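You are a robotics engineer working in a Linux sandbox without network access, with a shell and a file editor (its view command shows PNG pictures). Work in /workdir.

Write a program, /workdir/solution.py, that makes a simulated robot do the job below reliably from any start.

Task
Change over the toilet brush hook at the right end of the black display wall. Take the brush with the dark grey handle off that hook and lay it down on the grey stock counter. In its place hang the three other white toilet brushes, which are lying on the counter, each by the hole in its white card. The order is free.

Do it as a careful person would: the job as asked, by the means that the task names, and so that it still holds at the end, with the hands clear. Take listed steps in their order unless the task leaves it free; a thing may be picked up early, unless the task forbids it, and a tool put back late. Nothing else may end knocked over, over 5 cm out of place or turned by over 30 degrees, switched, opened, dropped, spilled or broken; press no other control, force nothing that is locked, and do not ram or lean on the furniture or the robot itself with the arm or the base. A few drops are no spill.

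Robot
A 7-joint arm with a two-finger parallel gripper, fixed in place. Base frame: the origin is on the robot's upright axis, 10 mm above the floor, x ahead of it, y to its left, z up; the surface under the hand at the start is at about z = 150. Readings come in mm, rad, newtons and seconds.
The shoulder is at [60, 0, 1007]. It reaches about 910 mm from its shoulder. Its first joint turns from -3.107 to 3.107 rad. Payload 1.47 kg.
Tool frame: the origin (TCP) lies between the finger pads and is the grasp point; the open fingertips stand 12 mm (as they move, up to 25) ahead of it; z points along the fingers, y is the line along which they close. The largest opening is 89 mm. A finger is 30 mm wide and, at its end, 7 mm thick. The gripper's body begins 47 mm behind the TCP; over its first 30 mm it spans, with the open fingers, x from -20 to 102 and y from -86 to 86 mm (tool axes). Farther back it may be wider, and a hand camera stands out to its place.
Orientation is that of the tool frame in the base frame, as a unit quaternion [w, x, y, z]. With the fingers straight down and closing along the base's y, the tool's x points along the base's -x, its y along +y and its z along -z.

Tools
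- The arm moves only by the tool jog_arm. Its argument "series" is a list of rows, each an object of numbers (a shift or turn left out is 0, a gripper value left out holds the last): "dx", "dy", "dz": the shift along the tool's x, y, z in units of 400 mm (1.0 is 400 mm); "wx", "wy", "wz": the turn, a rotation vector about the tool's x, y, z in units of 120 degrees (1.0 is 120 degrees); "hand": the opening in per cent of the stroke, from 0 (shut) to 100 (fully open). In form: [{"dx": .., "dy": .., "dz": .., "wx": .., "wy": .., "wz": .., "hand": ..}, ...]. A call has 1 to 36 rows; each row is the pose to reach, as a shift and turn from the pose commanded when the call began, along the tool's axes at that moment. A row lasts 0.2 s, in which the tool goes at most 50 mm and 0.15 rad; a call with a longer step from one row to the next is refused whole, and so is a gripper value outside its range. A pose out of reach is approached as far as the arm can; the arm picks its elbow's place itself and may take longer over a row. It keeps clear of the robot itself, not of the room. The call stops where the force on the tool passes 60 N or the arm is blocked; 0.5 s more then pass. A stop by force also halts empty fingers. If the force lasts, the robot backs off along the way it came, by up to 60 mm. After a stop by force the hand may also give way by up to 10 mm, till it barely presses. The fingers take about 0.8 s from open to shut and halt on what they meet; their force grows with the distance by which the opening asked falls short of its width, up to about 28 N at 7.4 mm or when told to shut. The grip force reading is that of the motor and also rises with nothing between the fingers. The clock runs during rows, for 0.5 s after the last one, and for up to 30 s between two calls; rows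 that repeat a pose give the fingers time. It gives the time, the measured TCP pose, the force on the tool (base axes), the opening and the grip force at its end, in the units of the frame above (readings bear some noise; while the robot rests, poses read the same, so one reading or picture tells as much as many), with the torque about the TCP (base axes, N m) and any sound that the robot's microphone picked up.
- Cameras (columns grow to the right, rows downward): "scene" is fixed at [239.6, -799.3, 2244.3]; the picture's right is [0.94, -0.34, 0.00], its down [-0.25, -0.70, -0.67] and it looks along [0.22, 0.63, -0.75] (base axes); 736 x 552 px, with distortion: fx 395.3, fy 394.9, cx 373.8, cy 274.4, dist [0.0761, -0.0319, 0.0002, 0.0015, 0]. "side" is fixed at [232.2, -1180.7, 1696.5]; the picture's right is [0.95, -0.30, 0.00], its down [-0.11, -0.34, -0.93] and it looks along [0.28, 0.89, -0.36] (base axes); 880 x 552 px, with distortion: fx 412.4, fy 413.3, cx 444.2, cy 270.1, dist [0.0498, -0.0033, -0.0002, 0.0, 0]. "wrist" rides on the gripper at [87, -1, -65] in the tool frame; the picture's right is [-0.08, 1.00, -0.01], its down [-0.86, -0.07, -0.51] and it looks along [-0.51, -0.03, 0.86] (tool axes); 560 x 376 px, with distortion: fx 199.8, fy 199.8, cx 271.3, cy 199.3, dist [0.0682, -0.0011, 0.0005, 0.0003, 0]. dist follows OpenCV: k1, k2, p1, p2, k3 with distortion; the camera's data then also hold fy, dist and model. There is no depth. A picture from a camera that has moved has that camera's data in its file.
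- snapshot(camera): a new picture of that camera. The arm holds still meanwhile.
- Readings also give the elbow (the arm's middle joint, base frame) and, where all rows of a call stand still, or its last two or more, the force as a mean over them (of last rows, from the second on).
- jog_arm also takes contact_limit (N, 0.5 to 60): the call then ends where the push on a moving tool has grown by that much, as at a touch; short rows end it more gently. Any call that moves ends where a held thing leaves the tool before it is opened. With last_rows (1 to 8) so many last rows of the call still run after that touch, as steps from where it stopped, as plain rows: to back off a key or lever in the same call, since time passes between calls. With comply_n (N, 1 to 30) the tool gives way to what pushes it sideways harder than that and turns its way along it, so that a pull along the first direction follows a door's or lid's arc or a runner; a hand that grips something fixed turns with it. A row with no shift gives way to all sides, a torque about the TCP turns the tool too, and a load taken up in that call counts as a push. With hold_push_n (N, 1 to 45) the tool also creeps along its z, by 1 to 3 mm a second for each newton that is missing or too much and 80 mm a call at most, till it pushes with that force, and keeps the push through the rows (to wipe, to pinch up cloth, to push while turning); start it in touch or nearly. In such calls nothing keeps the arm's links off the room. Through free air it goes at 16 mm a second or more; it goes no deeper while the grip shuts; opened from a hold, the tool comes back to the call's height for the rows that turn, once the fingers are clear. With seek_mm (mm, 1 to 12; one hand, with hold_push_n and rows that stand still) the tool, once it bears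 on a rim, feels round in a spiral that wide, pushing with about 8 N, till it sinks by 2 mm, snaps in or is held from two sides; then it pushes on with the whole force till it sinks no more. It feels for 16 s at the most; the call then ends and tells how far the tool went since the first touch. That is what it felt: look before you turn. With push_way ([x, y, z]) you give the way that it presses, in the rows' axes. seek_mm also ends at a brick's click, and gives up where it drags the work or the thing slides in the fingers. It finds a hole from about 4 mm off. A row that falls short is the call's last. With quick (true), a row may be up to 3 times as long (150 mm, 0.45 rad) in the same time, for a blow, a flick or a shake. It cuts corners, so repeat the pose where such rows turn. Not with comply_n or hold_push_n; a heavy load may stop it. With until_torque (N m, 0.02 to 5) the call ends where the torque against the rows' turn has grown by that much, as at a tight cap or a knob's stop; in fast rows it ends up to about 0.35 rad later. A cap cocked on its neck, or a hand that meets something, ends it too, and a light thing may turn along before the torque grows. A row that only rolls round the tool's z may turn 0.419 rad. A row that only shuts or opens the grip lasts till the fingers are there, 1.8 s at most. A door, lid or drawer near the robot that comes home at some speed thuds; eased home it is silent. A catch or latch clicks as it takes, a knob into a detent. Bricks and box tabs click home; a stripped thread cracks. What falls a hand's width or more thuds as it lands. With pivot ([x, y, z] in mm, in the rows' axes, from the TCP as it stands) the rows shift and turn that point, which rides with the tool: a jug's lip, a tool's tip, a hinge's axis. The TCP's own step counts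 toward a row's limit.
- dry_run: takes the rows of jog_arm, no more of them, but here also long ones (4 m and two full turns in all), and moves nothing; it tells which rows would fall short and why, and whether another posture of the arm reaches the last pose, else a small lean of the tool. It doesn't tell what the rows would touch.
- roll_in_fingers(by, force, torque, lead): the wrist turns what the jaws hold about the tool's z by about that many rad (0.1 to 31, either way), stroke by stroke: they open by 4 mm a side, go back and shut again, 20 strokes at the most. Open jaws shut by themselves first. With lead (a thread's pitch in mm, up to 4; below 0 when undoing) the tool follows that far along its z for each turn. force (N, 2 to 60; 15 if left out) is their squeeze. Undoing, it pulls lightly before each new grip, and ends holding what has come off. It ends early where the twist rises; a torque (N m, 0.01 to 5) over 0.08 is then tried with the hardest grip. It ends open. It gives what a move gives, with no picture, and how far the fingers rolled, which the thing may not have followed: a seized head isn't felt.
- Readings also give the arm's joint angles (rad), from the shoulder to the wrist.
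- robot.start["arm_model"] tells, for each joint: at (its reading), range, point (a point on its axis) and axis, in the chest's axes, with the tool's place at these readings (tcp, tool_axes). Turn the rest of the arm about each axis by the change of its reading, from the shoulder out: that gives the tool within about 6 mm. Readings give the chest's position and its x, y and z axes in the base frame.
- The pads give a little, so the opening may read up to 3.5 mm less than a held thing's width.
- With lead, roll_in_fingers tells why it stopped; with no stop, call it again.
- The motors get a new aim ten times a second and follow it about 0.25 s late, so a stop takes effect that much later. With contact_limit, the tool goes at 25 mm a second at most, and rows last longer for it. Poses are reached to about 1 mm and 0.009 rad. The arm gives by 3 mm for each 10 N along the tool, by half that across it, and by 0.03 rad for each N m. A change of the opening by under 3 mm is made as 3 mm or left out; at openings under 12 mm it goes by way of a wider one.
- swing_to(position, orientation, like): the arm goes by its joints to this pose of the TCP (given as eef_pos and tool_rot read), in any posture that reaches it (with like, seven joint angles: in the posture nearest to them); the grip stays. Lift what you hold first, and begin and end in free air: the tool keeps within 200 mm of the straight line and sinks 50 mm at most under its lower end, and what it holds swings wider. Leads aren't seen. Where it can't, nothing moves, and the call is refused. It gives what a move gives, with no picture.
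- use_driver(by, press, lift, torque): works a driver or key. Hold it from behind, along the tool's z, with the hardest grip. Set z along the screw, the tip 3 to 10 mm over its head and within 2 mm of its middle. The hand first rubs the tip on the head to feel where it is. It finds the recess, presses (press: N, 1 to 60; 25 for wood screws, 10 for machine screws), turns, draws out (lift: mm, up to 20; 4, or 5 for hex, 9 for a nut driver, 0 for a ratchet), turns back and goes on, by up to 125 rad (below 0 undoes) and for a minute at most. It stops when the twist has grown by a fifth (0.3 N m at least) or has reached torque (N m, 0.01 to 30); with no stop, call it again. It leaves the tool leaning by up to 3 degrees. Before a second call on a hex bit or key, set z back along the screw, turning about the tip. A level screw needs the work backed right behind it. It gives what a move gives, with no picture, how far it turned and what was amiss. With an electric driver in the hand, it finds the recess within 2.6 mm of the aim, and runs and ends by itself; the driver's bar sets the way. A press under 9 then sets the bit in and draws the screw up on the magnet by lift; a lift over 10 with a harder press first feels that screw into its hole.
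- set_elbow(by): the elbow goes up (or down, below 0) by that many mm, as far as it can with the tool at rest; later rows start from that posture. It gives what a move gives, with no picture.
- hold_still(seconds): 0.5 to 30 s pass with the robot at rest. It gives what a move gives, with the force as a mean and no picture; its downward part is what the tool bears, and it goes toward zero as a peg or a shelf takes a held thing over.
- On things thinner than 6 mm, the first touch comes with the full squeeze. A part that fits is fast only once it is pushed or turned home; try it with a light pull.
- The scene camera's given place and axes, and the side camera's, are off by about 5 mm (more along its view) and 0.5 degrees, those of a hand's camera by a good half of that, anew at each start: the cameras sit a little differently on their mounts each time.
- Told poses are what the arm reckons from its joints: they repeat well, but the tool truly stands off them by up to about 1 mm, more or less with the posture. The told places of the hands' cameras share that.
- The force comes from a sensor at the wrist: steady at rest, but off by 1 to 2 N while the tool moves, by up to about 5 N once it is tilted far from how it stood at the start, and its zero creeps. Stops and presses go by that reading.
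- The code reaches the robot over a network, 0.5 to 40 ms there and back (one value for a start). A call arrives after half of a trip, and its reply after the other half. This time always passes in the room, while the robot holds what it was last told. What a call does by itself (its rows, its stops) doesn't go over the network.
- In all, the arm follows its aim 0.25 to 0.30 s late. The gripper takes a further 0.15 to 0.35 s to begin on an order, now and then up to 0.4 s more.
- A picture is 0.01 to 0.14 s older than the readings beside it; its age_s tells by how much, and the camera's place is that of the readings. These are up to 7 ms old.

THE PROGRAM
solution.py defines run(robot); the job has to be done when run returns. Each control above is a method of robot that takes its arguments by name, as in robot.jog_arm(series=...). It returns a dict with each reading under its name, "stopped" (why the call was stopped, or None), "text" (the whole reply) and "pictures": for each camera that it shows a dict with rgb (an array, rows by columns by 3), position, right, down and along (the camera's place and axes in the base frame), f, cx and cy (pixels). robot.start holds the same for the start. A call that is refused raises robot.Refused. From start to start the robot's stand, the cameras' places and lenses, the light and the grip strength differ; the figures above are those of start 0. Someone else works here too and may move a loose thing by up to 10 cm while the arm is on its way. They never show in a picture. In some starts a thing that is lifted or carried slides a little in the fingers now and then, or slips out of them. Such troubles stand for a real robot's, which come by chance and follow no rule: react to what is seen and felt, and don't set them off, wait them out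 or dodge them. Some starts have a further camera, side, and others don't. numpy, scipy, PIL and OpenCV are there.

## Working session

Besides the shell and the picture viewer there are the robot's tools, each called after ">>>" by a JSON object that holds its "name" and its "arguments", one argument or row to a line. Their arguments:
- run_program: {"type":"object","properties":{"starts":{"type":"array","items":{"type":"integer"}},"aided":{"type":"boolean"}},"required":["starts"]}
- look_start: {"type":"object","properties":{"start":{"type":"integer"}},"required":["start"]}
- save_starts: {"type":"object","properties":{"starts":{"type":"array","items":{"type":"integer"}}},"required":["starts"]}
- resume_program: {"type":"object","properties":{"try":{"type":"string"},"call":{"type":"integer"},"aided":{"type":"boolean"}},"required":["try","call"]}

Start 0 reads:
time: 0.0
eef_pos: [425.9, 77.7, 1229.1]
tool_rot: [0.0, 0.001, 1.0, 0.0]
force: [0.0, 0.0, 0.0]
ft_torque: [0.0, 0.0, 0.0]
grip_width: 88.8
gripper_force: 0.1
joint angles: [1.829, -0.621, -0.929, 1.447, -0.548, 2.035, -2.403]
elbow: [138.0, -129.3, 1263.9]
chest position: [-0.1, 0.1, 1007.1]
chest axes: [[1.0, 0.0, 0.0], [0.0, 1.0, 0.0], [0.0, 0.0, 1.0]]
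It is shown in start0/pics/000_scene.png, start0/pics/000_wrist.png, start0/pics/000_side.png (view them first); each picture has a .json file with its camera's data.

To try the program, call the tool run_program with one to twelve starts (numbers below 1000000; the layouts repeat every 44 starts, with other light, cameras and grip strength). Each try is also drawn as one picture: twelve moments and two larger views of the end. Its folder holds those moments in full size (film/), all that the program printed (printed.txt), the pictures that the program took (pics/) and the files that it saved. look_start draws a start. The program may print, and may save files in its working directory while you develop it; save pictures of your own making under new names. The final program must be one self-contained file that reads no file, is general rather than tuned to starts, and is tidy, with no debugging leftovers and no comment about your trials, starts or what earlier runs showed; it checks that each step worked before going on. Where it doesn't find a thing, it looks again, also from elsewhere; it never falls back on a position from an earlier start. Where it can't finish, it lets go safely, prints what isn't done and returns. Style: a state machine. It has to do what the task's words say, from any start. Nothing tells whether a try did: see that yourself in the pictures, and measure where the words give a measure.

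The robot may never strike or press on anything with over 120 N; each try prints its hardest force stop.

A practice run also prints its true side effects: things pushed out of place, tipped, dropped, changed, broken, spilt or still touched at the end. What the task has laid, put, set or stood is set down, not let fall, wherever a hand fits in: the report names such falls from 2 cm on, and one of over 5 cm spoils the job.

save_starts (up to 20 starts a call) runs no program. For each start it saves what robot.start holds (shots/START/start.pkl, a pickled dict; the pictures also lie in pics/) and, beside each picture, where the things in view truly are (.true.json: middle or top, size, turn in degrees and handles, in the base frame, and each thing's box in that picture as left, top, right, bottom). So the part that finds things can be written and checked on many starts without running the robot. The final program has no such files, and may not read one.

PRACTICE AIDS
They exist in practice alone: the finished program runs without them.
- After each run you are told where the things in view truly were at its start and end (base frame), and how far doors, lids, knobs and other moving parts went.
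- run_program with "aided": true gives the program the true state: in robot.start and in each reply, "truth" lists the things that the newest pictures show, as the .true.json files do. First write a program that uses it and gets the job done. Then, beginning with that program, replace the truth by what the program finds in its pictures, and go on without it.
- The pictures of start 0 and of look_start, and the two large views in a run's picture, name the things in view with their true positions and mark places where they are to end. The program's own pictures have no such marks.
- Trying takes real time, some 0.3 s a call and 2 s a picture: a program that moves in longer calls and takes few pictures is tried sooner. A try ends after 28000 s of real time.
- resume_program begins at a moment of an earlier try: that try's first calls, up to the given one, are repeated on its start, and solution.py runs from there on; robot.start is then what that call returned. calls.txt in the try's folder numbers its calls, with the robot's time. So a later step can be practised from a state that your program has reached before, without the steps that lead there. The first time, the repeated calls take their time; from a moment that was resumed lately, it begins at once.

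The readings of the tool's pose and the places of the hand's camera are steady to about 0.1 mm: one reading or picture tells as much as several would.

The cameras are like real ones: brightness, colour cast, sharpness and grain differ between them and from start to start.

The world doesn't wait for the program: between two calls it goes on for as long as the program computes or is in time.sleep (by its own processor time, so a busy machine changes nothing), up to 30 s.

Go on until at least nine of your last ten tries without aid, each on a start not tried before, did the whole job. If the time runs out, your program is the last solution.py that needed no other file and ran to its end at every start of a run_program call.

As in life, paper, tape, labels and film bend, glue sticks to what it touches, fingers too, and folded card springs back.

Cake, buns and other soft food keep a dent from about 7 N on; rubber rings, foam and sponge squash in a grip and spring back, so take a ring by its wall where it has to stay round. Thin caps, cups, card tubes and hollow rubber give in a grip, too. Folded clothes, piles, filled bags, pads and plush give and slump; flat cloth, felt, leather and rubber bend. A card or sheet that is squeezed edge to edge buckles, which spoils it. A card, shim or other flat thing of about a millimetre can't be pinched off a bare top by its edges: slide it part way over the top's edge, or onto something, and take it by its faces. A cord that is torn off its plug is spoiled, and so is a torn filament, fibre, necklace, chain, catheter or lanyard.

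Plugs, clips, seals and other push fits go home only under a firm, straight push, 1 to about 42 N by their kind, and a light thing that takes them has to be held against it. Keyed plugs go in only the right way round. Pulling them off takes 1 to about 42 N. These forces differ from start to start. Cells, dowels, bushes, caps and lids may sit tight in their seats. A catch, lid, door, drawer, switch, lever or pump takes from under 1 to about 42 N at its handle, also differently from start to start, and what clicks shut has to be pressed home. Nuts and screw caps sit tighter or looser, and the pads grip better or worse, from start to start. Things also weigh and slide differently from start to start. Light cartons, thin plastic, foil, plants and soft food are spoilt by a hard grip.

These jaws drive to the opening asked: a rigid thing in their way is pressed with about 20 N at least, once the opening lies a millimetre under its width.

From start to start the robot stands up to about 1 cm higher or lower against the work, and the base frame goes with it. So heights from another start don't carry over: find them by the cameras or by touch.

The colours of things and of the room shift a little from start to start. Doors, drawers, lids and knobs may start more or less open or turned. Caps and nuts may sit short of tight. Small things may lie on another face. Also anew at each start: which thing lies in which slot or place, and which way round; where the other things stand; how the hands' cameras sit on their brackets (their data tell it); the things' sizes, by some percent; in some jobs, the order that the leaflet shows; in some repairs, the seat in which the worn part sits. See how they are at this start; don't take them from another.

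```bash
cd /workdir; ls -laR . | head -50; cat start0/pics/*.json; nproc; free -g; python3 -c "import cv2, scipy, numpy; print(cv2.__version__, scipy.__version__, numpy.__version__)"
```

```text
.:
total 16
drwxr-xr-x  4 agent agent 4096 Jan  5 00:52 .
drwxr-xr-x 22 root  root  4096 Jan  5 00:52 ..
drwxr-xr-x  2 agent agent 4096 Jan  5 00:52 pics
drwxr-xr-x  3 agent agent 4096 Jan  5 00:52 start0

./pics:
total 8
drwxr-xr-x 2 agent agent 4096 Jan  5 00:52 .
drwxr-xr-x 4 agent agent 4096 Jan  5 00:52 ..

./start0:
total 12
drwxr-xr-x 3 agent agent 4096 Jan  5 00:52 .
drwxr-xr-x 4 agent agent 4096 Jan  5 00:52 ..
drwxr-xr-x 2 agent agent 4096 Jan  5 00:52 pics

./start0/pics:
total 1336
drwxr-xr-x 2 agent agent   4096 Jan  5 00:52 .
drwxr-xr-x 3 agent agent   4096 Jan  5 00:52 ..
-rw-r--r-- 1 agent agent    273 Jan  1  1970 000_scene.json
-rw-r--r-- 1 agent agent 539224 Jan  1  1970 000_scene.png
-rw-r--r-- 1 agent agent    274 Jan  1  1970 000_side.json
-rw-r--r-- 1 agent agent 543164 Jan  1  1970 000_side.png
-rw-r--r-- 1 agent agent    274 Jan  1  1970 000_wrist.json
-rw-r--r-- 1 agent agent 261507 Jan  1  1970 000_wrist.png
{"position": [239.6, -799.3, 2244.3], "right": [0.9415, -0.337, 0.0], "down": [-0.2517, -0.7031, -0.665], "along": [0.2241, 0.6261, -0.7468], "f": 395.3, "cx": 373.8, "cy": 274.4, "fy": 394.9, "dist": [0.0761, -0.0319, 0.0002, 0.0015, 0], "model": "radial", "age_s": 0.087}{"position": [232.2, -1180.7, 1696.5], "right": [0.9533, -0.3021, 0.0], "down": [-0.1073, -0.3385, -0.9348], "along": [0.2824, 0.8912, -0.3551], "f": 412.4, "cx": 444.2, "cy": 270.1, "fy": 413.3, "dist": [0.0498, -0.0033, -0.0002, 0.0, 0], "model": "radial", "age_s": 0.098}{"position": [339.9, 76.9, 1294.0], "right": [0.0778, 0.9969, 0.0121], "down": [0.8569, -0.0731, 0.5103], "along":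 [0.5096, -0.0293, -0.8599], "f": 199.8, "cx": 271.3, "cy": 199.3, "fy": 199.8, "dist": [0.0682, -0.0011, 0.0005, 0.0003, 0], "model": "radial", "age_s": 0.037}2
               total        used        free      shared  buff/cache   available
Mem:               3           0           3           0           0           3
Swap:              0           0           0
4.12.0 1.16.1 2.3.5
```

View /workdir/start0/pics/000_scene.png

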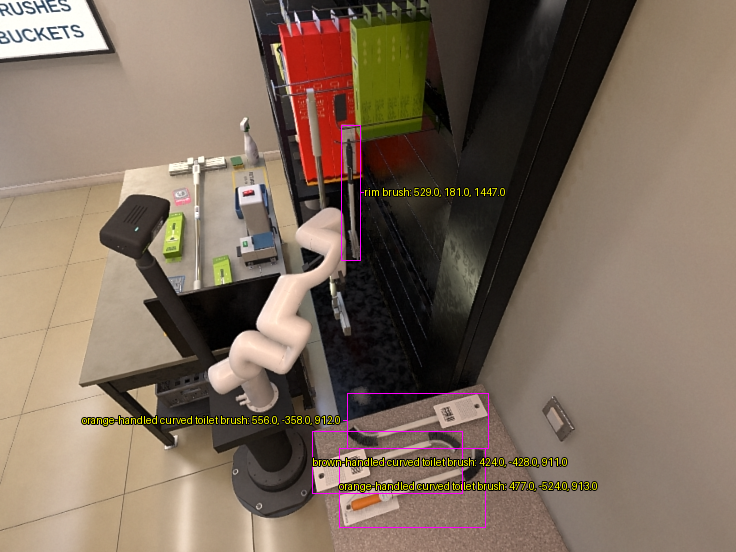

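View /workdir/start0/pics/000_wrist.png

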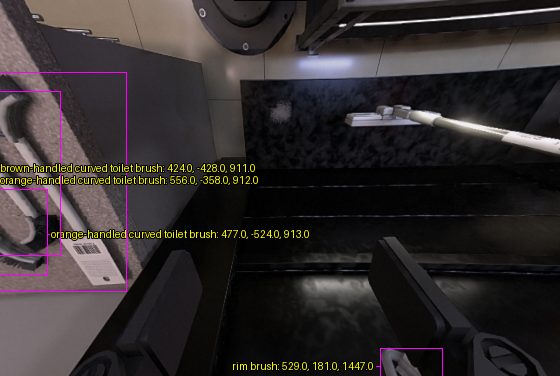

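View /workdir/start0/pics/000_side.png

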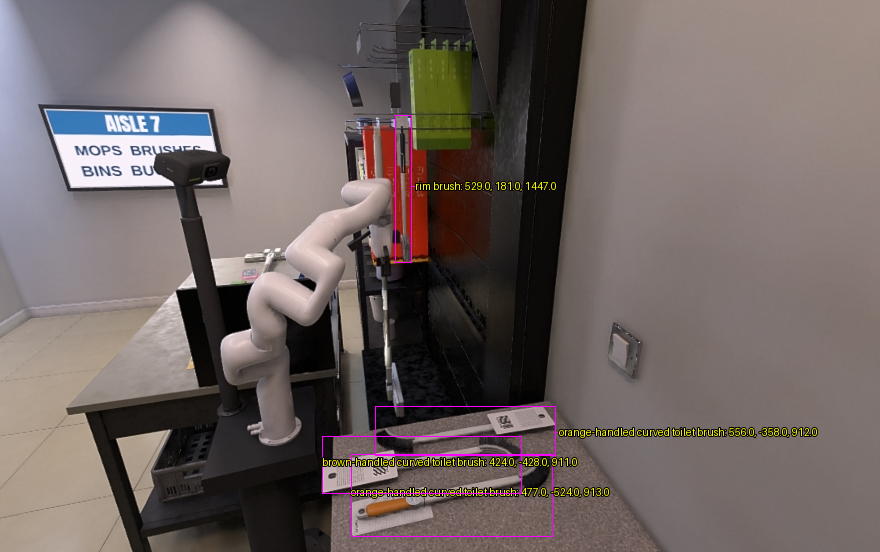

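>>> {"name": "save_starts", "arguments": {
  "starts": [0,1,2,3,4,5,6,7,8,9,10,11,12,13,14,15,16,17,18,19]
}}

```text
shots/0: start.pkl, pics/000_scene.true.json, pics/000_wrist.true.json, pics/000_side.true.json
shots/1: start.pkl, pics/000_scene.true.json, pics/000_wrist.true.json, pics/000_side.true.json
shots/2: start.pkl, pics/000_scene.true.json, pics/000_wrist.true.json, pics/000_side.true.json
shots/3: start.pkl, pics/000_scene.true.json, pics/000_wrist.true.json, pics/000_side.true.json
shots/4: start.pkl, pics/000_scene.true.json, pics/000_wrist.true.json, pics/000_side.true.json
shots/5: start.pkl, pics/000_scene.true.json, pics/000_wrist.true.json, pics/000_side.true.json
shots/6: start.pkl, pics/000_scene.true.json, pics/000_wrist.true.json, pics/000_side.true.json
shots/7: start.pkl, pics/000_scene.true.json, pics/000_wrist.true.json, pics/000_side.true.json
shots/8: start.pkl, pics/000_scene.true.json, pics/000_wrist.true.json, pics/000_side.true.json
shots/9: start.pkl, pics/000_scene.true.json, pics/000_wrist.true.json, pics/000_side.true.json
shots/10: start.pkl, pics/000_scene.true.json, pics/000_wrist.true.json, pics/000_side.true.json
shots/11: start.pkl, pics/000_scene.true.json, pics/000_wrist.true.json, pics/000_side.true.json
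shots/12: start.pkl, pics/000_scene.true.json, pics/000_wrist.true.json, pics/000_side.true.json
shots/13: start.pkl, pics/000_scene.true.json, pics/000_wrist.true.json, pics/000_side.true.json
shots/14: start.pkl, pics/000_scene.true.json, pics/000_wrist.true.json, pics/000_side.true.json
shots/15: start.pkl, pics/000_scene.true.json, pics/000_wrist.true.json, pics/000_side.true.json
shots/16: start.pkl, pics/000_scene.true.json, pics/000_wrist.true.json, pics/000_side.true.json
shots/17: start.pkl, pics/000_scene.true.json, pics/000_wrist.true.json, pics/000_side.true.json
shots/18: start.pkl, pics/000_scene.true.json, pics/000_wrist.true.json, pics/000_side.true.json
shots/19: start.pkl, pics/000_scene.true.json, pics/000_wrist.true.json, pics/000_side.true.json
```

```bash
cd /workdir; ls shots/0 shots/0/pics; cat shots/0/pics/000_scene.true.json; echo; cat shots/0/pics/000_side.true.json; echo; python3 -c "
import pickle
s=pickle.load(open('shots/0/start.pkl','rb'))
for k,v in s.items():
    if k=='pictures':
        for c,p in v.items(): print(c,{a:(b if a!='rgb' else b.shape) for a,b in p.items()})
    else: print(k,v)
"
```

```text
shots/0:
pics
start.pkl

shots/0/pics:
000_scene.json
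000_scene.png
000_scene.true.json
000_side.json
000_side.png
000_side.true.json
000_wrist.json
000_wrist.png
000_wrist.true.json
{"time_s": 0.0, "things": [{"name": "rim brush", "centre": [529.0, 181.0, 1447.0], "size": [90.0, 37.0, 485.0], "yaw": -94.0, "tilt": 1, "foot_top_z": [1203.0, 1690.0], "box": [341, 125, 360, 260]}, {"name": "orange-handled curved toilet brush", "centre": [477.0, -524.0, 913.0], "size": [90.0, 28.0, 467.0], "yaw": 86.0, "tilt": 90, "foot_top_z": [898.0, 928.0], "box": [339, 448, 485, 527]}, {"name": "brush hook", "top": [639.0, 190.0, 1650.0], "size": [5.0, 305.0], "yaw": -94.0}, {"name": "orange-handled curved toilet brush", "centre": [556.0, -358.0, 912.0], "size": [90.0, 27.0, 467.0], "yaw": 86.0, "tilt": 90, "foot_top_z": [896.0, 928.0], "box": [347, 393, 488, 448]}, {"name": "brown-handled curved toilet brush", "centre": [424.0, -428.0, 911.0], "size": [90.0, 26.0, 467.0], "yaw": -94.0, "tilt": 90, "foot_top_z": [895.0, 928.0], "box": [312, 431, 462, 493]}]}
{"time_s": 0.0, "things": [{"name": "rim brush", "centre": [529.0, 181.0, 1447.0], "size": [90.0, 37.0, 485.0], "yaw": -94.0, "tilt": 1, "foot_top_z": [1203.0, 1690.0], "box": [395, 115, 411, 262]}, {"name": "orange-handled curved toilet brush", "centre": [477.0, -524.0, 913.0], "size": [90.0, 28.0, 467.0], "yaw": 86.0, "tilt": 90, "foot_top_z": [898.0, 928.0], "box": [351, 454, 552, 536]}, {"name": "brush hook", "top": [639.0, 190.0, 1650.0], "size": [5.0, 305.0], "yaw": -94.0}, {"name": "orange-handled curved toilet brush", "centre": [556.0, -358.0, 912.0], "size": [90.0, 27.0, 467.0], "yaw": 86.0, "tilt": 90, "foot_top_z": [896.0, 928.0], "box": [375, 406, 555, 455]}, {"name": "brown-handled curved toilet brush", "centre": [424.0, -428.0, 911.0], "size": [90.0, 26.0, 467.0], "yaw":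 -94.0, "tilt": 90, "foot_top_z": [895.0, 928.0], "box": [322, 436, 521, 493]}]}
stopped None
text time: 0.0
eef_pos: [425.9, 77.7, 1229.1]
tool_rot: [0.0, 0.001, 1.0, 0.0]
force: [0.0, 0.0, 0.0]
ft_torque: [0.0, 0.0, 0.0]
grip_width: 88.8
gripper_force: 0.1
joint angles: [1.829, -0.621, -0.929, 1.447, -0.548, 2.035, -2.403]
elbow: [138.0, -129.3, 1263.9]
chest position: [-0.1, 0.1, 1007.1]
chest axes: [[1.0, 0.0, 0.0], [0.0, 1.0, 0.0], [0.0, 0.0, 1.0]]
time 0.0
eef_pos [425.9, 77.7, 1229.1]
tool_rot [0.0, 0.001, 1.0, 0.0]
force [0.0, 0.0, 0.0]
ft_torque [0.0, 0.0, 0.0]
grip_width 88.8
gripper_force 0.1
joint angles [1.829, -0.621, -0.929, 1.447, -0.548, 2.035, -2.403]
elbow [138.0, -129.3, 1263.9]
chest position [-0.1, 0.1, 1007.1]
chest axes [[1.0, 0.0, 0.0], [0.0, 1.0, 0.0], [0.0, 0.0, 1.0]]
scene {'position': array([ 239.6, -799.3, 2244.3]), 'right': array([ 0.9415, -0.337 ,  0.    ]), 'down': array([-0.2517, -0.7031, -0.665 ]), 'along': array([ 0.2241,  0.6261, -0.7468]), 'f': 395.3, 'cx': 373.8, 'cy': 274.4, 'fy': 394.9, 'dist': array([ 0.0761, -0.0319,  0.0002,  0.0015,  0.    ]), 'model': 'radial', 'age_s': 0.087, 'rgb': (552, 736, 3)}
wrist {'position': array([ 339.9,   76.9, 1294. ]), 'right': array([0.0778, 0.9969, 0.0121]), 'down': array([ 0.8569, -0.0731,  0.5103]), 'along': array([ 0.5096, -0.0293, -0.8599]), 'f': 199.8, 'cx': 271.3, 'cy': 199.3, 'fy': 199.8, 'dist': array([ 0.0682, -0.0011,  0.0005,  0.0003,  0.    ]), 'model': 'radial', 'age_s': 0.037, 'rgb': (376, 560, 3)}
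side {'position': array([  232.2, -1180.7,  1696.5]), 'right': array([ 0.9533, -0.3021,  0.    ]), 'down': array([-0.1073, -0.3385, -0.9348]), 'along': array([ 0.2824,  0.8912, -0.3551]), 'f': 412.4, 'cx': 444.2, 'cy': 270.1, 'fy': 413.3, 'dist': array([ 0.0498, -0.0033, -0.0002,  0.    ,  0.    ]), 'model': 'radial', 'age_s': 0.098, 'rgb': (552, 880, 3)}
arm_model {'at': [1.82963, -0.62151, -0.92764, 1.44635, -0.54803, 2.03575, -2.40245], 'range': [[-3.05433, 3.05433], [-2.02458, 2.05949], [-3.05433, 3.05433], [-0.05236, 3.15905], [-3.05433, 3.05433], [-1.65806, 3.10669], [-3.05433, 3.05433]], 'point': [[60.0, 0.0, 0.0], [60.0, 0.0, 0.0], [103.7, -164.9, 238.2], [137.7, -129.4, 256.5], [369.8, 26.6, 468.9], [369.8, 26.6, 468.9], [426.0, 77.6, 371.9]], 'axis': [[0.0, 0.0, 1.0], [-0.9667, -0.256, 0.0], [0.149, -0.5628, 0.813], [-0.7462, 0.4755, 0.4659], [0.6623, 0.601, 0.4474], [-0.672, 0.7405, 0.0], [-0.0008, -0.0007, -1.0]], 'slides': [False, False, False, False, False, False, False], 'tcp': [425.9, 77.5, 222.1], 'tool_axes': [[-1.0, 0.0022, 0.0008], [0.0022, 1.0, -0.0007], [-0.0008, -0.0007, -1.0]]}
```

```bash
cd /workdir; python3 -c "
import pickle,json
for i in range(20):
    s=pickle.load(open(f'shots/{i}/start.pkl','rb'))
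    print(i,s['eef_pos'],s['tool_rot'],s['joint angles'] if 'joint angles' in s else '', [(c,p['position'],p['rgb'].shape,p['f']) for c,p in s['pictures'].items()])
    t=json.load(open(f'shots/{i}/pics/000_scene.true.json'))
    for o in (t if isinstance(t,list) else t['things']):
        print('    ',{k:v for k,v in o.items() if k!='box'})
"
```

```text
0 [425.9, 77.7, 1229.1] [0.0, 0.001, 1.0, 0.0] [1.829, -0.621, -0.929, 1.447, -0.548, 2.035, -2.403] [('scene', array([ 239.6, -799.3, 2244.3]), (552, 736, 3), 395.3), ('wrist', array([ 339.9,   76.9, 1294. ]), (376, 560, 3), 199.8), ('side', array([  232.2, -1180.7,  1696.5]), (552, 880, 3), 412.4)]
     {'name': 'rim brush', 'centre': [529.0, 181.0, 1447.0], 'size': [90.0, 37.0, 485.0], 'yaw': -94.0, 'tilt': 1, 'foot_top_z': [1203.0, 1690.0]}
     {'name': 'orange-handled curved toilet brush', 'centre': [477.0, -524.0, 913.0], 'size': [90.0, 28.0, 467.0], 'yaw': 86.0, 'tilt': 90, 'foot_top_z': [898.0, 928.0]}
     {'name': 'brush hook', 'top': [639.0, 190.0, 1650.0], 'size': [5.0, 305.0], 'yaw': -94.0}
     {'name': 'orange-handled curved toilet brush', 'centre': [556.0, -358.0, 912.0], 'size': [90.0, 27.0, 467.0], 'yaw': 86.0, 'tilt': 90, 'foot_top_z': [896.0, 928.0]}
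     {'name': 'brown-handled curved toilet brush', 'centre': [424.0, -428.0, 911.0], 'size': [90.0, 26.0, 467.0], 'yaw': -94.0, 'tilt': 90, 'foot_top_z': [895.0, 928.0]}
1 [326.1, -20.5, 1229.5] [0.0, 0.0, 1.0, 0.0] [1.513, -0.927, -0.569, 1.686, -0.569, 2.217, -2.361] [('scene', array([-104. , -768.5, 1970.3]), (552, 736, 3), 377.5), ('wrist', array([ 238.1,  -25.5, 1295.1]), (376, 560, 3), 223.6), ('side', array([  386. , -1096.6,  1712.4]), (552, 880, 3), 403.2)]
     {'name': 'rim brush', 'centre': [512.0, 298.0, 1449.0], 'size': [90.0, 37.0, 485.0], 'yaw': -93.0, 'tilt': 1, 'foot_top_z': [1206.0, 1693.0]}
     {'name': 'orange-handled curved toilet brush', 'centre': [474.0, -408.0, 916.0], 'size': [90.0, 28.0, 467.0], 'yaw': 87.0, 'tilt': 90, 'foot_top_z': [901.0, 931.0]}
     {'name': 'brush hook', 'top': [622.0, 309.0, 1652.0], 'size': [5.0, 305.0], 'yaw': -93.0}
     {'name': 'orange-handled curved toilet brush', 'centre': [549.0, -241.0, 915.0], 'size': [90.0, 27.0, 467.0], 'yaw': 87.0, 'tilt': 90, 'foot_top_z': [898.0, 931.0]}
     {'name': 'brown-handled curved toilet brush', 'centre': [419.0, -313.0, 914.0], 'size': [90.0, 26.0, 467.0], 'yaw': -93.0, 'tilt': 90, 'foot_top_z': [898.0, 930.0]}
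2 [327.4, -3.1, 1228.9] [-0.001, 0.002, 1.0, 0.0] [1.349, -0.82, -0.564, 1.709, -0.473, 2.117, -2.456] [('scene', array([   29.1, -1073.7,  2273.9]), (552, 736, 3), 495.7), ('wrist', array([2.3580e+02, 7.0000e-01, 1.2954e+03]), (376, 560, 3), 229.1), ('side', array([ -401.3, -1110.4,  1691.7]), (552, 880, 3), 533.3)]
     {'name': 'rim brush', 'centre': [498.0, 330.0, 1464.0], 'size': [90.0, 37.0, 485.0], 'yaw': -88.0, 'tilt': 1, 'foot_top_z': [1220.0, 1707.0]}
     {'name': 'stock counter worktop', 'top': [575.0, -781.0, 917.0], 'size': [1292.0, 596.0], 'yaw': -88.0}
     {'name': 'orange-handled curved toilet brush', 'centre': [523.0, -376.0, 930.0], 'size': [90.0, 28.0, 467.0], 'yaw': 92.0, 'tilt': 90, 'foot_top_z': [915.0, 945.0]}
     {'name': 'brush hook', 'top': [606.0, 351.0, 1667.0], 'size': [5.0, 305.0], 'yaw': -88.0}
     {'name': 'orange-handled curved toilet brush', 'centre': [582.0, -203.0, 929.0], 'size': [90.0, 27.0, 467.0], 'yaw': 92.0, 'tilt': 90, 'foot_top_z': [912.0, 945.0]}
     {'name': 'brown-handled curved toilet brush', 'centre': [459.0, -287.0, 928.0], 'size': [90.0, 26.0, 467.0], 'yaw': -88.0, 'tilt': 90, 'foot_top_z': [912.0, 945.0]}
3 [311.5, 89.9, 1229.6] [0.0, 0.001, 1.0, 0.001] [0.922, -0.583, -0.307, 1.749, -0.178, 1.948, -2.545] [('scene', array([-258.9, -464.6, 2275.8]), (552, 736, 3), 392.3), ('wrist', array([ 219.8,   90.6, 1294.6]), (376, 560, 3), 215.7), ('side', array([-676.7, -508.3, 1626. ]), (552, 880, 3), 371.0)]
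     {'name': 'rim brush', 'centre': [614.0, -47.0, 1455.0], 'size': [90.0, 37.0, 485.0], 'yaw': -130.0, 'tilt': 1, 'foot_top_z': [1211.0, 1698.0]}
     {'name': 'stock counter worktop', 'top': [-70.0, -926.0, 908.0], 'size': [1292.0, 596.0], 'yaw': -130.0}
     {'name': 'orange-handled curved toilet brush', 'centre': [161.0, -590.0, 921.0], 'size': [90.0, 28.0, 467.0], 'yaw': 50.0, 'tilt': 90, 'foot_top_z': [906.0, 936.0]}
     {'name': 'brush hook', 'top': [709.0, -104.0, 1658.0], 'size': [5.0, 305.0], 'yaw': -130.0}
     {'name': 'orange-handled curved toilet brush', 'centre': [321.0, -501.0, 920.0], 'size': [90.0, 27.0, 467.0], 'yaw': 50.0, 'tilt': 90, 'foot_top_z': [904.0, 936.0]}
     {'name': 'brown-handled curved toilet brush', 'centre': [173.0, -481.0, 919.0], 'size': [90.0, 26.0, 467.0], 'yaw': -129.0, 'tilt': 90, 'foot_top_z': [903.0, 936.0]}
4 [314.1, 81.3, 1229.7] [0.0, -0.001, 1.0, 0.001] [1.265, -0.67, -0.466, 1.735, -0.311, 2.004, -2.388] [('scene', array([-138.5, -883.5, 1924.5]), (552, 736, 3), 398.1), ('wrist', array([ 228.8,   87. , 1297.9]), (376, 560, 3), 208.0), ('side', array([  499. , -1149. ,  1687.1]), (552, 880, 3), 399.7)]
     {'name': 'rim brush', 'centre': [389.0, 248.0, 1461.0], 'size': [90.0, 37.0, 485.0], 'yaw': -84.0, 'tilt': 1, 'foot_top_z': [1218.0, 1705.0]}
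     {'name': 'orange-handled curved toilet brush', 'centre': [453.0, -455.0, 928.0], 'size': [90.0, 28.0, 467.0], 'yaw': 96.0, 'tilt': 90, 'foot_top_z': [913.0, 943.0]}
     {'name': 'brush hook', 'top': [496.0, 276.0, 1664.0], 'size': [5.0, 305.0], 'yaw': -84.0}
     {'name': 'orange-handled curved toilet brush', 'centre': [503.0, -279.0, 927.0], 'size': [90.0, 27.0, 467.0], 'yaw': 95.0, 'tilt': 90, 'foot_top_z': [910.0, 943.0]}
     {'name': 'brown-handled curved toilet brush', 'centre': [384.0, -370.0, 926.0], 'size': [90.0, 26.0, 467.0], 'yaw': -84.0, 'tilt': 90, 'foot_top_z': [910.0, 942.0]}
5 [327.1, 1.5, 1229.0] [-0.001, 0.001, 1.0, -0.001] [0.944, -0.663, -0.461, 1.737, -0.305, 2.0, -2.698] [('scene', array([-412.2, -472.4, 2238.8]), (552, 736, 3), 380.1), ('wrist', array([ 235.6,    5.3, 1293.7]), (376, 560, 3), 202.1), ('side', array([ -525.2, -1130.7,  1715.2]), (552, 880, 3), 384.6)]
     {'name': 'rim brush', 'centre': [557.0, -244.0, 1447.0], 'size': [90.0, 37.0, 485.0], 'yaw': -139.0, 'tilt': 1, 'foot_top_z': [1204.0, 1690.0]}
     {'name': 'orange-handled curved toilet brush', 'centre': [-12.0, -682.0, 913.0], 'size': [90.0, 28.0, 467.0], 'yaw': 41.0, 'tilt': 90, 'foot_top_z': [898.0, 929.0]}
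     {'name': 'brush hook', 'top': [641.0, -316.0, 1650.0], 'size': [5.0, 305.0], 'yaw': -139.0}
     {'name': 'orange-handled curved toilet brush', 'centre': [191.0, -641.0, 912.0], 'size': [90.0, 27.0, 467.0], 'yaw': 41.0, 'tilt': 90, 'foot_top_z': [896.0, 928.0]}
     {'name': 'brown-handled curved toilet brush', 'centre': [67.0, -637.0, 912.0], 'size': [90.0, 26.0, 467.0], 'yaw': -139.0, 'tilt': 90, 'foot_top_z': [895.0, 928.0]}
6 [323.6, 42.1, 1229.8] [0.0, 0.0, 1.0, 0.0] [0.887, -0.611, -0.375, 1.744, -0.23, 1.965, -2.658] [('scene', array([ 330.1, -376.1, 2227.2]), (552, 736, 3), 380.9), ('wrist', array([ 230.2,   40.9, 1295.8]), (376, 560, 3), 193.4), ('side', array([ 947.6, -554.8, 1785.4]), (552, 880, 3), 384.9)]
     {'name': 'rim brush', 'centre': [162.0, 543.0, 1456.0], 'size': [90.0, 37.0, 485.0], 'yaw': -41.0, 'tilt': 1, 'foot_top_z': [1213.0, 1699.0]}
     {'name': 'stock counter worktop', 'top': [1024.0, -163.0, 910.0], 'size': [1292.0, 596.0], 'yaw': -41.0}
     {'name': 'orange-handled curved toilet brush', 'centre': [679.0, 43.0, 923.0], 'size': [90.0, 28.0, 467.0], 'yaw': 139.0, 'tilt': 90, 'foot_top_z': [908.0, 938.0]}
     {'name': 'brush hook', 'top': [221.0, 636.0, 1659.0], 'size': [5.0, 305.0], 'yaw': -41.0}
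     {'name': 'orange-handled curved toilet brush', 'centre': [609.0, 239.0, 921.0], 'size': [90.0, 27.0, 467.0], 'yaw': 139.0, 'tilt': 90, 'foot_top_z': [905.0, 938.0]}
     {'name': 'brown-handled curved toilet brush', 'centre': [623.0, 115.0, 921.0], 'size': [90.0, 26.0, 467.0], 'yaw': -41.0, 'tilt': 90, 'foot_top_z': [905.0, 937.0]}
7 [419.6, 101.5, 1229.3] [0.0, 0.0, 1.0, 0.0] [1.447, -0.37, -0.831, 1.477, -0.286, 1.908, -2.588] [('scene', array([  135. , -1300. ,  2170.9]), (552, 736, 3), 517.1), ('wrist', array([ 325.3,   97.7, 1297.8]), (376, 560, 3), 241.0), ('side', array([  460.9, -1207.6,  1607.8]), (552, 880, 3), 394.4)]
     {'name': 'rim brush', 'centre': [541.0, 218.0, 1459.0], 'size': [90.0, 37.0, 485.0], 'yaw': -96.0, 'tilt': 1, 'foot_top_z': [1216.0, 1703.0]}
     {'name': 'orange-handled curved toilet brush', 'centre': [460.0, -484.0, 926.0], 'size': [90.0, 28.0, 467.0], 'yaw': 84.0, 'tilt': 90, 'foot_top_z': [911.0, 941.0]}
     {'name': 'brush hook', 'top': [651.0, 222.0, 1662.0], 'size': [5.0, 305.0], 'yaw': -96.0}
     {'name': 'orange-handled curved toilet brush', 'centre': [544.0, -322.0, 925.0], 'size': [90.0, 27.0, 467.0], 'yaw': 84.0, 'tilt': 90, 'foot_top_z': [908.0, 941.0]}
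     {'name': 'brown-handled curved toilet brush', 'centre': [410.0, -387.0, 924.0], 'size': [90.0, 26.0, 467.0], 'yaw': -96.0, 'tilt': 90, 'foot_top_z': [908.0, 940.0]}
8 [326.6, 16.8, 1229.6] [0.0, 0.0, 1.0, 0.0] [1.36, -0.794, -0.553, 1.714, -0.447, 2.094, -2.426] [('scene', array([  53.5, -553.8, 2224.6]), (552, 736, 3), 377.0), ('wrist', array([ 237. ,   17.6, 1293.1]), (376, 560, 3), 256.3), ('side', array([ -109.5, -1157.2,  1987.7]), (552, 880, 3), 522.3)]
     {'name': 'rim brush', 'centre': [483.0, 368.0, 1462.0], 'size': [90.0, 37.0, 485.0], 'yaw': -87.0, 'tilt': 1, 'foot_top_z': [1219.0, 1705.0]}
     {'name': 'orange-handled curved toilet brush', 'centre': [523.0, -338.0, 929.0], 'size': [90.0, 28.0, 467.0], 'yaw': 93.0, 'tilt': 90, 'foot_top_z': [913.0, 944.0]}
     {'name': 'brush hook', 'top': [591.0, 391.0, 1665.0], 'size': [5.0, 305.0], 'yaw': -87.0}
     {'name': 'orange-handled curved toilet brush', 'centre': [579.0, -164.0, 927.0], 'size': [90.0, 27.0, 467.0], 'yaw': 93.0, 'tilt': 90, 'foot_top_z': [911.0, 944.0]}
     {'name': 'brown-handled curved toilet brush', 'centre': [457.0, -250.0, 927.0], 'size': [90.0, 26.0, 467.0], 'yaw': -86.0, 'tilt': 90, 'foot_top_z': [911.0, 943.0]}
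9 [326.9, 16.0, 1229.4] [0.0, 0.0, 1.0, 0.001] [0.997, -0.665, -0.461, 1.737, -0.304, 1.998, -2.648] [('scene', array([ -504.7, -1317.5,  2187.3]), (552, 736, 3), 497.1), ('wrist', array([ 243.5,   19.4, 1294.9]), (376, 560, 3), 204.1), ('side', array([-752.3, -511.9, 1790.3]), (552, 880, 3), 397.6)]
     {'name': 'rim brush', 'centre': [524.0, -150.0, 1448.0], 'size': [90.0, 37.0, 485.0], 'yaw': -138.0, 'tilt': 1, 'foot_top_z': [1205.0, 1692.0]}
     {'name': 'orange-handled curved toilet brush', 'centre': [-2.0, -625.0, 915.0], 'size': [90.0, 28.0, 467.0], 'yaw': 42.0, 'tilt': 90, 'foot_top_z': [900.0, 930.0]}
     {'name': 'brush hook', 'top': [609.0, -220.0, 1651.0], 'size': [5.0, 305.0], 'yaw': -138.0}
     {'name': 'orange-handled curved toilet brush', 'centre': [169.0, -559.0, 913.0], 'size': [90.0, 27.0, 467.0], 'yaw': 42.0, 'tilt': 90, 'foot_top_z': [897.0, 930.0]}
     {'name': 'brown-handled curved toilet brush', 'centre': [25.0, -519.0, 913.0], 'size': [90.0, 26.0, 467.0], 'yaw': -137.0, 'tilt': 90, 'foot_top_z': [897.0, 929.0]}
10 [325.6, 25.1, 1229.5] [0.0, 0.0, 1.0, 0.002] [1.363, -0.784, -0.55, 1.716, -0.433, 2.084, -2.412] [('scene', array([-235.9, -471.6, 2246. ]), (552, 736, 3), 398.7), ('wrist', array([ 235.2,   30.4, 1292.5]), (376, 560, 3), 223.1), ('side', array([ -249.5, -1018.1,  1676.2]), (552, 880, 3), 397.7)]
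     {'name': 'rim brush', 'centre': [465.0, 148.0, 1464.0], 'size': [90.0, 37.0, 485.0], 'yaw': -97.0, 'tilt': 1, 'foot_top_z': [1221.0, 1707.0]}
     {'name': 'stock counter worktop', 'top': [362.0, -961.0, 918.0], 'size': [1292.0, 596.0], 'yaw': -97.0}
     {'name': 'orange-handled curved toilet brush', 'centre': [376.0, -553.0, 931.0], 'size': [90.0, 28.0, 467.0], 'yaw': 83.0, 'tilt': 90, 'foot_top_z': [916.0, 946.0]}
     {'name': 'brush hook', 'top': [575.0, 151.0, 1667.0], 'size': [5.0, 305.0], 'yaw': -97.0}
     {'name': 'orange-handled curved toilet brush', 'centre': [463.0, -392.0, 929.0], 'size': [90.0, 27.0, 467.0], 'yaw': 83.0, 'tilt': 90, 'foot_top_z': [913.0, 946.0]}
     {'name': 'brown-handled curved toilet brush', 'centre': [327.0, -455.0, 929.0], 'size': [90.0, 26.0, 467.0], 'yaw': -97.0, 'tilt': 90, 'foot_top_z': [913.0, 945.0]}
11 [429.0, 60.6, 1229.2] [0.0, 0.0, 1.0, 0.001] [1.812, -0.644, -0.925, 1.443, -0.567, 2.047, -2.431] [('scene', array([-334.8, -547.1, 2065.7]), (552, 736, 3), 391.5), ('wrist', array([ 338.2,   54.6, 1294.4]), (376, 560, 3), 235.4), ('side', array([ -816.4, -1304.8,  2115.1]), (552, 880, 3), 673.5)]
     {'name': 'rim brush', 'centre': [493.0, 170.0, 1460.0], 'size': [90.0, 37.0, 485.0], 'yaw': -95.0, 'tilt': 1, 'foot_top_z': [1217.0, 1703.0]}
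     {'name': 'stock counter worktop', 'top': [421.0, -941.0, 914.0], 'size': [1292.0, 596.0], 'yaw': -95.0}
     {'name': 'orange-handled curved toilet brush', 'centre': [423.0, -533.0, 926.0], 'size': [90.0, 28.0, 467.0], 'yaw': 85.0, 'tilt': 90, 'foot_top_z': [911.0, 942.0]}
     {'name': 'brush hook', 'top': [603.0, 177.0, 1663.0], 'size': [5.0, 305.0], 'yaw': -95.0}
     {'name': 'orange-handled curved toilet brush', 'centre': [506.0, -370.0, 925.0], 'size': [90.0, 27.0, 467.0], 'yaw': 85.0, 'tilt': 90, 'foot_top_z': [909.0, 941.0]}
     {'name': 'brown-handled curved toilet brush', 'centre': [372.0, -437.0, 925.0], 'size': [90.0, 26.0, 467.0], 'yaw': -95.0, 'tilt': 90, 'foot_top_z': [908.0, 941.0]}
12 [326.0, 26.3, 1229.2] [0.0, 0.0, 1.0, 0.001] [1.033, -0.663, -0.459, 1.737, -0.304, 1.998, -2.608] [('scene', array([-250.8, -904.4, 2202.4]), (552, 736, 3), 374.5), ('wrist', array([ 232.8,   26.7, 1298.7]), (376, 560, 3), 209.8), ('side', array([-755. , -663.7, 1582.1]), (552, 880, 3), 413.0)]
     {'name': 'rim brush', 'centre': [573.0, -183.0, 1453.0], 'size': [90.0, 37.0, 485.0], 'yaw': -140.0, 'tilt': 1, 'foot_top_z': [1210.0, 1697.0]}
     {'name': 'orange-handled curved toilet brush', 'centre': [28.0, -632.0, 920.0], 'size': [90.0, 28.0, 467.0], 'yaw': 40.0, 'tilt': 90, 'foot_top_z': [905.0, 935.0]}
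     {'name': 'brush hook', 'top': [656.0, -256.0, 1657.0], 'size': [5.0, 305.0], 'yaw': -140.0}
     {'name': 'orange-handled curved toilet brush', 'centre': [202.0, -574.0, 919.0], 'size': [90.0, 27.0, 467.0], 'yaw': 40.0, 'tilt': 90, 'foot_top_z': [902.0, 935.0]}
     {'name': 'brown-handled curved toilet brush', 'centre': [60.0, -527.0, 918.0], 'size': [90.0, 26.0, 467.0], 'yaw': -140.0, 'tilt': 90, 'foot_top_z': [902.0, 934.0]}
13 [326.2, 21.1, 1229.5] [0.0, 0.0, 1.0, 0.001] [1.014, -0.665, -0.459, 1.737, -0.304, 1.998, -2.628] [('scene', array([-575.8, -254.7, 2102.6]), (552, 736, 3), 388.0), ('wrist', array([ 239.7,   25.8, 1296.1]), (376, 560, 3), 225.8), ('side', array([-745.4, -780.2, 1560.4]), (552, 880, 3), 399.0)]
     {'name': 'rim brush', 'centre': [522.0, -136.0, 1462.0], 'size': [90.0, 37.0, 485.0], 'yaw': -137.0, 'tilt': 1, 'foot_top_z': [1219.0, 1706.0]}
     {'name': 'stock counter worktop', 'top': [-275.0, -912.0, 916.0], 'size': [1292.0, 596.0], 'yaw': -137.0}
     {'name': 'orange-handled curved toilet brush', 'centre': [-1.0, -612.0, 929.0], 'size': [90.0, 28.0, 467.0], 'yaw': 43.0, 'tilt': 90, 'foot_top_z': [914.0, 944.0]}
     {'name': 'brush hook', 'top': [608.0, -204.0, 1665.0], 'size': [5.0, 305.0], 'yaw': -137.0}
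     {'name': 'orange-handled curved toilet brush', 'centre': [170.0, -545.0, 928.0], 'size': [90.0, 27.0, 467.0], 'yaw': 42.0, 'tilt': 90, 'foot_top_z': [911.0, 944.0]}
     {'name': 'brown-handled curved toilet brush', 'centre': [26.0, -505.0, 927.0], 'size': [90.0, 26.0, 467.0], 'yaw': -137.0, 'tilt': 90, 'foot_top_z': [911.0, 943.0]}
14 [326.1, 24.9, 1229.7] [0.001, -0.001, 1.0, 0.0] [1.028, -0.665, -0.457, 1.737, -0.305, 1.997, -2.615] [('scene', array([-377.1, -382.2, 2269. ]), (552, 736, 3), 409.6), ('wrist', array([ 242.9,   21.6, 1293. ]), (376, 560, 3), 209.4), ('side', array([-764.3, -537.3, 1675.3]), (552, 880, 3), 408.6)]
     {'name': 'rim brush', 'centre': [520.0, -133.0, 1452.0], 'size': [90.0, 37.0, 485.0], 'yaw': -132.0, 'tilt': 1, 'foot_top_z': [1209.0, 1695.0]}
     {'name': 'orange-handled curved toilet brush', 'centre': [48.0, -659.0, 919.0], 'size': [90.0, 28.0, 467.0], 'yaw': 48.0, 'tilt': 90, 'foot_top_z': [904.0, 934.0]}
     {'name': 'brush hook', 'top': [612.0, -192.0, 1655.0], 'size': [5.0, 305.0], 'yaw': -132.0}
     {'name': 'orange-handled curved toilet brush', 'centre': [211.0, -575.0, 917.0], 'size': [90.0, 27.0, 467.0], 'yaw': 48.0, 'tilt': 90, 'foot_top_z': [901.0, 934.0]}
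     {'name': 'brown-handled curved toilet brush', 'centre': [64.0, -550.0, 917.0], 'size': [90.0, 26.0, 467.0], 'yaw': -131.0, 'tilt': 90, 'foot_top_z': [901.0, 933.0]}
15 [320.6, 56.3, 1229.3] [0.0, -0.001, 1.0, -0.001] [1.045, -0.635, -0.419, 1.742, -0.269, 1.981, -2.55] [('scene', array([-461.8, -550. , 2147.7]), (552, 736, 3), 387.7), ('wrist', array([ 235.9,   51.4, 1296.5]), (376, 560, 3), 241.9), ('side', array([-623.8, -868.1, 1609.4]), (552, 880, 3), 398.1)]
     {'name': 'rim brush', 'centre': [535.0, -67.0, 1462.0], 'size': [90.0, 37.0, 485.0], 'yaw': -128.0, 'tilt': 1, 'foot_top_z': [1219.0, 1706.0]}
     {'name': 'orange-handled curved toilet brush', 'centre': [96.0, -620.0, 929.0], 'size': [90.0, 28.0, 467.0], 'yaw': 52.0, 'tilt': 90, 'foot_top_z': [914.0, 944.0]}
     {'name': 'brush hook', 'top': [631.0, -121.0, 1665.0], 'size': [5.0, 305.0], 'yaw': -128.0}
     {'name': 'orange-handled curved toilet brush', 'centre': [253.0, -527.0, 928.0], 'size': [90.0, 27.0, 467.0], 'yaw': 52.0, 'tilt': 90, 'foot_top_z': [911.0, 944.0]}
     {'name': 'brown-handled curved toilet brush', 'centre': [105.0, -511.0, 927.0], 'size': [90.0, 26.0, 467.0], 'yaw': -128.0, 'tilt': 90, 'foot_top_z': [911.0, 943.0]}
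16 [425.2, 80.9, 1229.4] [0.0, 0.0, 1.0, 0.0] [1.834, -0.618, -0.929, 1.447, -0.545, 2.033, -2.398] [('scene', array([-273.2, -638.2, 1928.7]), (552, 736, 3), 378.6), ('wrist', array([ 335.5,   81.7, 1296.1]), (376, 560, 3), 230.6), ('side', array([  158. , -1146.2,  1707.2]), (552, 880, 3), 408.1)]
     {'name': 'rim brush', 'centre': [603.0, 167.0, 1448.0], 'size': [90.0, 37.0, 485.0], 'yaw': -95.0, 'tilt': 1, 'foot_top_z': [1205.0, 1692.0]}
     {'name': 'stock counter worktop', 'top': [530.0, -944.0, 902.0], 'size': [1292.0, 596.0], 'yaw': -95.0}
     {'name': 'orange-handled curved toilet brush', 'centre': [533.0, -537.0, 915.0], 'size': [90.0, 28.0, 467.0], 'yaw': 85.0, 'tilt': 90, 'foot_top_z': [900.0, 930.0]}
     {'name': 'brush hook', 'top': [713.0, 173.0, 1651.0], 'size': [5.0, 305.0], 'yaw': -95.0}
     {'name': 'orange-handled curved toilet brush', 'centre': [615.0, -373.0, 914.0], 'size': [90.0, 27.0, 467.0], 'yaw': 84.0, 'tilt': 90, 'foot_top_z': [897.0, 930.0]}
     {'name': 'brown-handled curved toilet brush', 'centre': [481.0, -440.0, 913.0], 'size': [90.0, 26.0, 467.0], 'yaw': -95.0, 'tilt': 90, 'foot_top_z': [897.0, 929.0]}
17 [326.2, 28.0, 1229.1] [-0.001, 0.002, 1.0, 0.001] [1.042, -0.663, -0.463, 1.735, -0.304, 1.998, -2.599] [('scene', array([ -437.3, -1386.7,  2132.8]), (552, 736, 3), 508.2), ('wrist', array([ 240.2,   29.5, 1293. ]), (376, 560, 3), 231.7), ('side', array([-575.4, -998.1, 1683.9]), (552, 880, 3), 398.0)]
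     {'name': 'rim brush', 'centre': [518.0, -116.0, 1452.0], 'size': [90.0, 37.0, 485.0], 'yaw': -134.0, 'tilt': 1, 'foot_top_z': [1208.0, 1695.0]}
     {'name': 'orange-handled curved toilet brush', 'centre': [26.0, -624.0, 918.0], 'size': [90.0, 28.0, 467.0], 'yaw': 46.0, 'tilt': 90, 'foot_top_z': [903.0, 933.0]}
     {'name': 'brush hook', 'top': [608.0, -179.0, 1655.0], 'size': [5.0, 305.0], 'yaw': -134.0}
     {'name': 'orange-handled curved toilet brush', 'centre': [193.0, -547.0, 917.0], 'size': [90.0, 27.0, 467.0], 'yaw': 46.0, 'tilt': 90, 'foot_top_z': [901.0, 933.0]}
     {'name': 'brown-handled curved toilet brush', 'centre': [46.0, -516.0, 916.0], 'size': [90.0, 26.0, 467.0], 'yaw': -134.0, 'tilt': 90, 'foot_top_z': [900.0, 933.0]}
18 [321.1, 55.8, 1229.3] [0.0, -0.001, 1.0, 0.0] [0.922, -0.607, -0.368, 1.745, -0.223, 1.963, -2.615] [('scene', array([-264.8, -925.2, 2111.7]), (552, 736, 3), 386.4), ('wrist', array([ 228.3,   59.9, 1294.9]), (376, 560, 3), 210.2), ('side', array([-1042.4,  -423.8,  1757. ]), (552, 880, 3), 519.1)]
     {'name': 'rim brush', 'centre': [609.0, -134.0, 1449.0], 'size': [90.0, 37.0, 485.0], 'yaw': -132.0, 'tilt': 1, 'foot_top_z': [1206.0, 1692.0]}
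     {'name': 'stock counter worktop', 'top': [-110.0, -983.0, 903.0], 'size': [1292.0, 596.0], 'yaw': -132.0}
     {'name': 'orange-handled curved toilet brush', 'centre': [101.0, -642.0, 916.0], 'size': [90.0, 28.0, 467.0], 'yaw': 48.0, 'tilt': 90, 'foot_top_z': [901.0, 931.0]}
     {'name': 'brush hook', 'top': [701.0, -194.0, 1652.0], 'size': [5.0, 305.0], 'yaw': -132.0}
     {'name': 'orange-handled curved toilet brush', 'centre': [298.0, -575.0, 914.0], 'size': [90.0, 27.0, 467.0], 'yaw': 48.0, 'tilt': 90, 'foot_top_z': [898.0, 931.0]}
     {'name': 'brown-handled curved toilet brush', 'centre': [174.0, -587.0, 914.0], 'size': [90.0, 26.0, 467.0], 'yaw': -132.0, 'tilt': 90, 'foot_top_z': [898.0, 930.0]}
19 [324.1, 40.2, 1229.4] [0.0, 0.0, 1.0, 0.0] [0.881, -0.611, -0.377, 1.744, -0.23, 1.965, -2.663] [('scene', array([-363.7, -978.7, 2021.5]), (552, 736, 3), 394.6), ('wrist', array([ 233.3,   43.9, 1298.2]), (376, 560, 3), 205.2), ('side', array([-673.2, -347.6, 1841.1]), (552, 880, 3), 385.6)]
     {'name': 'rim brush', 'centre': [559.0, -135.0, 1459.0], 'size': [90.0, 37.0, 485.0], 'yaw': -130.0, 'tilt': 1, 'foot_top_z': [1216.0, 1703.0]}
     {'name': 'stock counter worktop', 'top': [-134.0, -1006.0, 913.0], 'size': [1292.0, 596.0], 'yaw': -130.0}
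     {'name': 'orange-handled curved toilet brush', 'centre': [101.0, -673.0, 926.0], 'size': [90.0, 28.0, 467.0], 'yaw': 50.0, 'tilt': 90, 'foot_top_z': [911.0, 941.0]}
     {'name': 'brush hook', 'top': [653.0, -193.0, 1662.0], 'size': [5.0, 305.0], 'yaw': -130.0}
     {'name': 'orange-handled curved toilet brush', 'centre': [261.0, -586.0, 925.0], 'size': [90.0, 27.0, 467.0], 'yaw': 50.0, 'tilt': 90, 'foot_top_z': [908.0, 941.0]}
     {'name': 'brown-handled curved toilet brush', 'centre': [114.0, -564.0, 924.0], 'size': [90.0, 26.0, 467.0], 'yaw': -130.0, 'tilt': 90, 'foot_top_z': [908.0, 940.0]}
```

>>> {"name": "save_starts", "arguments": {
  "starts": [20,21,22,23,24,25,26,27,28,29,30,31,32,33,34,35,36,37,38,39]
}}

```text
shots/20: start.pkl, pics/000_scene.true.json, pics/000_wrist.true.json, pics/000_side.true.json
shots/21: start.pkl, pics/000_scene.true.json, pics/000_wrist.true.json, pics/000_side.true.json
shots/22: start.pkl, pics/000_scene.true.json, pics/000_wrist.true.json, pics/000_side.true.json
shots/23: start.pkl, pics/000_scene.true.json, pics/000_wrist.true.json, pics/000_side.true.json
shots/24: start.pkl, pics/000_scene.true.json, pics/000_wrist.true.json, pics/000_side.true.json
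shots/25: start.pkl, pics/000_scene.true.json, pics/000_wrist.true.json, pics/000_side.true.json
shots/26: start.pkl, pics/000_scene.true.json, pics/000_wrist.true.json, pics/000_side.true.json
shots/27: start.pkl, pics/000_scene.true.json, pics/000_wrist.true.json, pics/000_side.true.json
shots/28: start.pkl, pics/000_scene.true.json, pics/000_wrist.true.json, pics/000_side.true.json
shots/29: start.pkl, pics/000_scene.true.json, pics/000_wrist.true.json, pics/000_side.true.json
shots/30: start.pkl, pics/000_scene.true.json, pics/000_wrist.true.json, pics/000_side.true.json
shots/31: start.pkl, pics/000_scene.true.json, pics/000_wrist.true.json, pics/000_side.true.json
shots/32: start.pkl, pics/000_scene.true.json, pics/000_wrist.true.json, pics/000_side.true.json
shots/33: start.pkl, pics/000_scene.true.json, pics/000_wrist.true.json, pics/000_side.true.json
shots/34: start.pkl, pics/000_scene.true.json, pics/000_wrist.true.json, pics/000_side.true.json
shots/35: start.pkl, pics/000_scene.true.json, pics/000_wrist.true.json, pics/000_side.true.json
shots/36: start.pkl, pics/000_scene.true.json, pics/000_wrist.true.json, pics/000_side.true.json
shots/37: start.pkl, pics/000_scene.true.json, pics/000_wrist.true.json, pics/000_side.true.json
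shots/38: start.pkl, pics/000_scene.true.json, pics/000_wrist.true.json, pics/000_side.true.json
shots/39: start.pkl, pics/000_scene.true.json, pics/000_wrist.true.json, pics/000_side.true.json
```

>>> {"name": "save_starts", "arguments": {
  "starts": [40,41,42,43,44,45,46,47,48,49,50,51,52,53,54,55,56,57,58,59]
}}

```text
shots/40: start.pkl, pics/000_scene.true.json, pics/000_wrist.true.json, pics/000_side.true.json
shots/41: start.pkl, pics/000_scene.true.json, pics/000_wrist.true.json, pics/000_side.true.json
shots/42: start.pkl, pics/000_scene.true.json, pics/000_wrist.true.json, pics/000_side.true.json
shots/43: start.pkl, pics/000_scene.true.json, pics/000_wrist.true.json, pics/000_side.true.json
shots/44: start.pkl, pics/000_scene.true.json, pics/000_wrist.true.json, pics/000_side.true.json
shots/45: start.pkl, pics/000_scene.true.json, pics/000_wrist.true.json, pics/000_side.true.json
shots/46: start.pkl, pics/000_scene.true.json, pics/000_wrist.true.json, pics/000_side.true.json
shots/47: start.pkl, pics/000_scene.true.json, pics/000_wrist.true.json, pics/000_side.true.json
shots/48: start.pkl, pics/000_scene.true.json, pics/000_wrist.true.json, pics/000_side.true.json
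shots/49: start.pkl, pics/000_scene.true.json, pics/000_wrist.true.json, pics/000_side.true.json
shots/50: start.pkl, pics/000_scene.true.json, pics/000_wrist.true.json, pics/000_side.true.json
shots/51: start.pkl, pics/000_scene.true.json, pics/000_wrist.true.json, pics/000_side.true.json
shots/52: start.pkl, pics/000_scene.true.json, pics/000_wrist.true.json, pics/000_side.true.json
shots/53: start.pkl, pics/000_scene.true.json, pics/000_wrist.true.json, pics/000_side.true.json
shots/54: start.pkl, pics/000_scene.true.json, pics/000_wrist.true.json, pics/000_side.true.json
shots/55: start.pkl, pics/000_scene.true.json, pics/000_wrist.true.json, pics/000_side.true.json
shots/56: start.pkl, pics/000_scene.true.json, pics/000_wrist.true.json, pics/000_side.true.json
shots/57: start.pkl, pics/000_scene.true.json, pics/000_wrist.true.json, pics/000_side.true.json
shots/58: start.pkl, pics/000_scene.true.json, pics/000_wrist.true.json, pics/000_side.true.json
shots/59: start.pkl, pics/000_scene.true.json, pics/000_wrist.true.json, pics/000_side.true.json
```

```bash
cd /workdir; mkdir -p v; python3 -c "
import pickle,json,cv2,numpy as np
ims=[]
for i in range(1,7):
    s=pickle.load(open(f'shots/{i}/start.pkl','rb'))
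    ims.append(s['pictures']['scene']['rgb'][:,:,::-1])
m=np.vstack([np.hstack(ims[0:2]),np.hstack(ims[2:4]),np.hstack(ims[4:6])])
cv2.imwrite('v/a.png',m)
"
```

```text
(no output)
```

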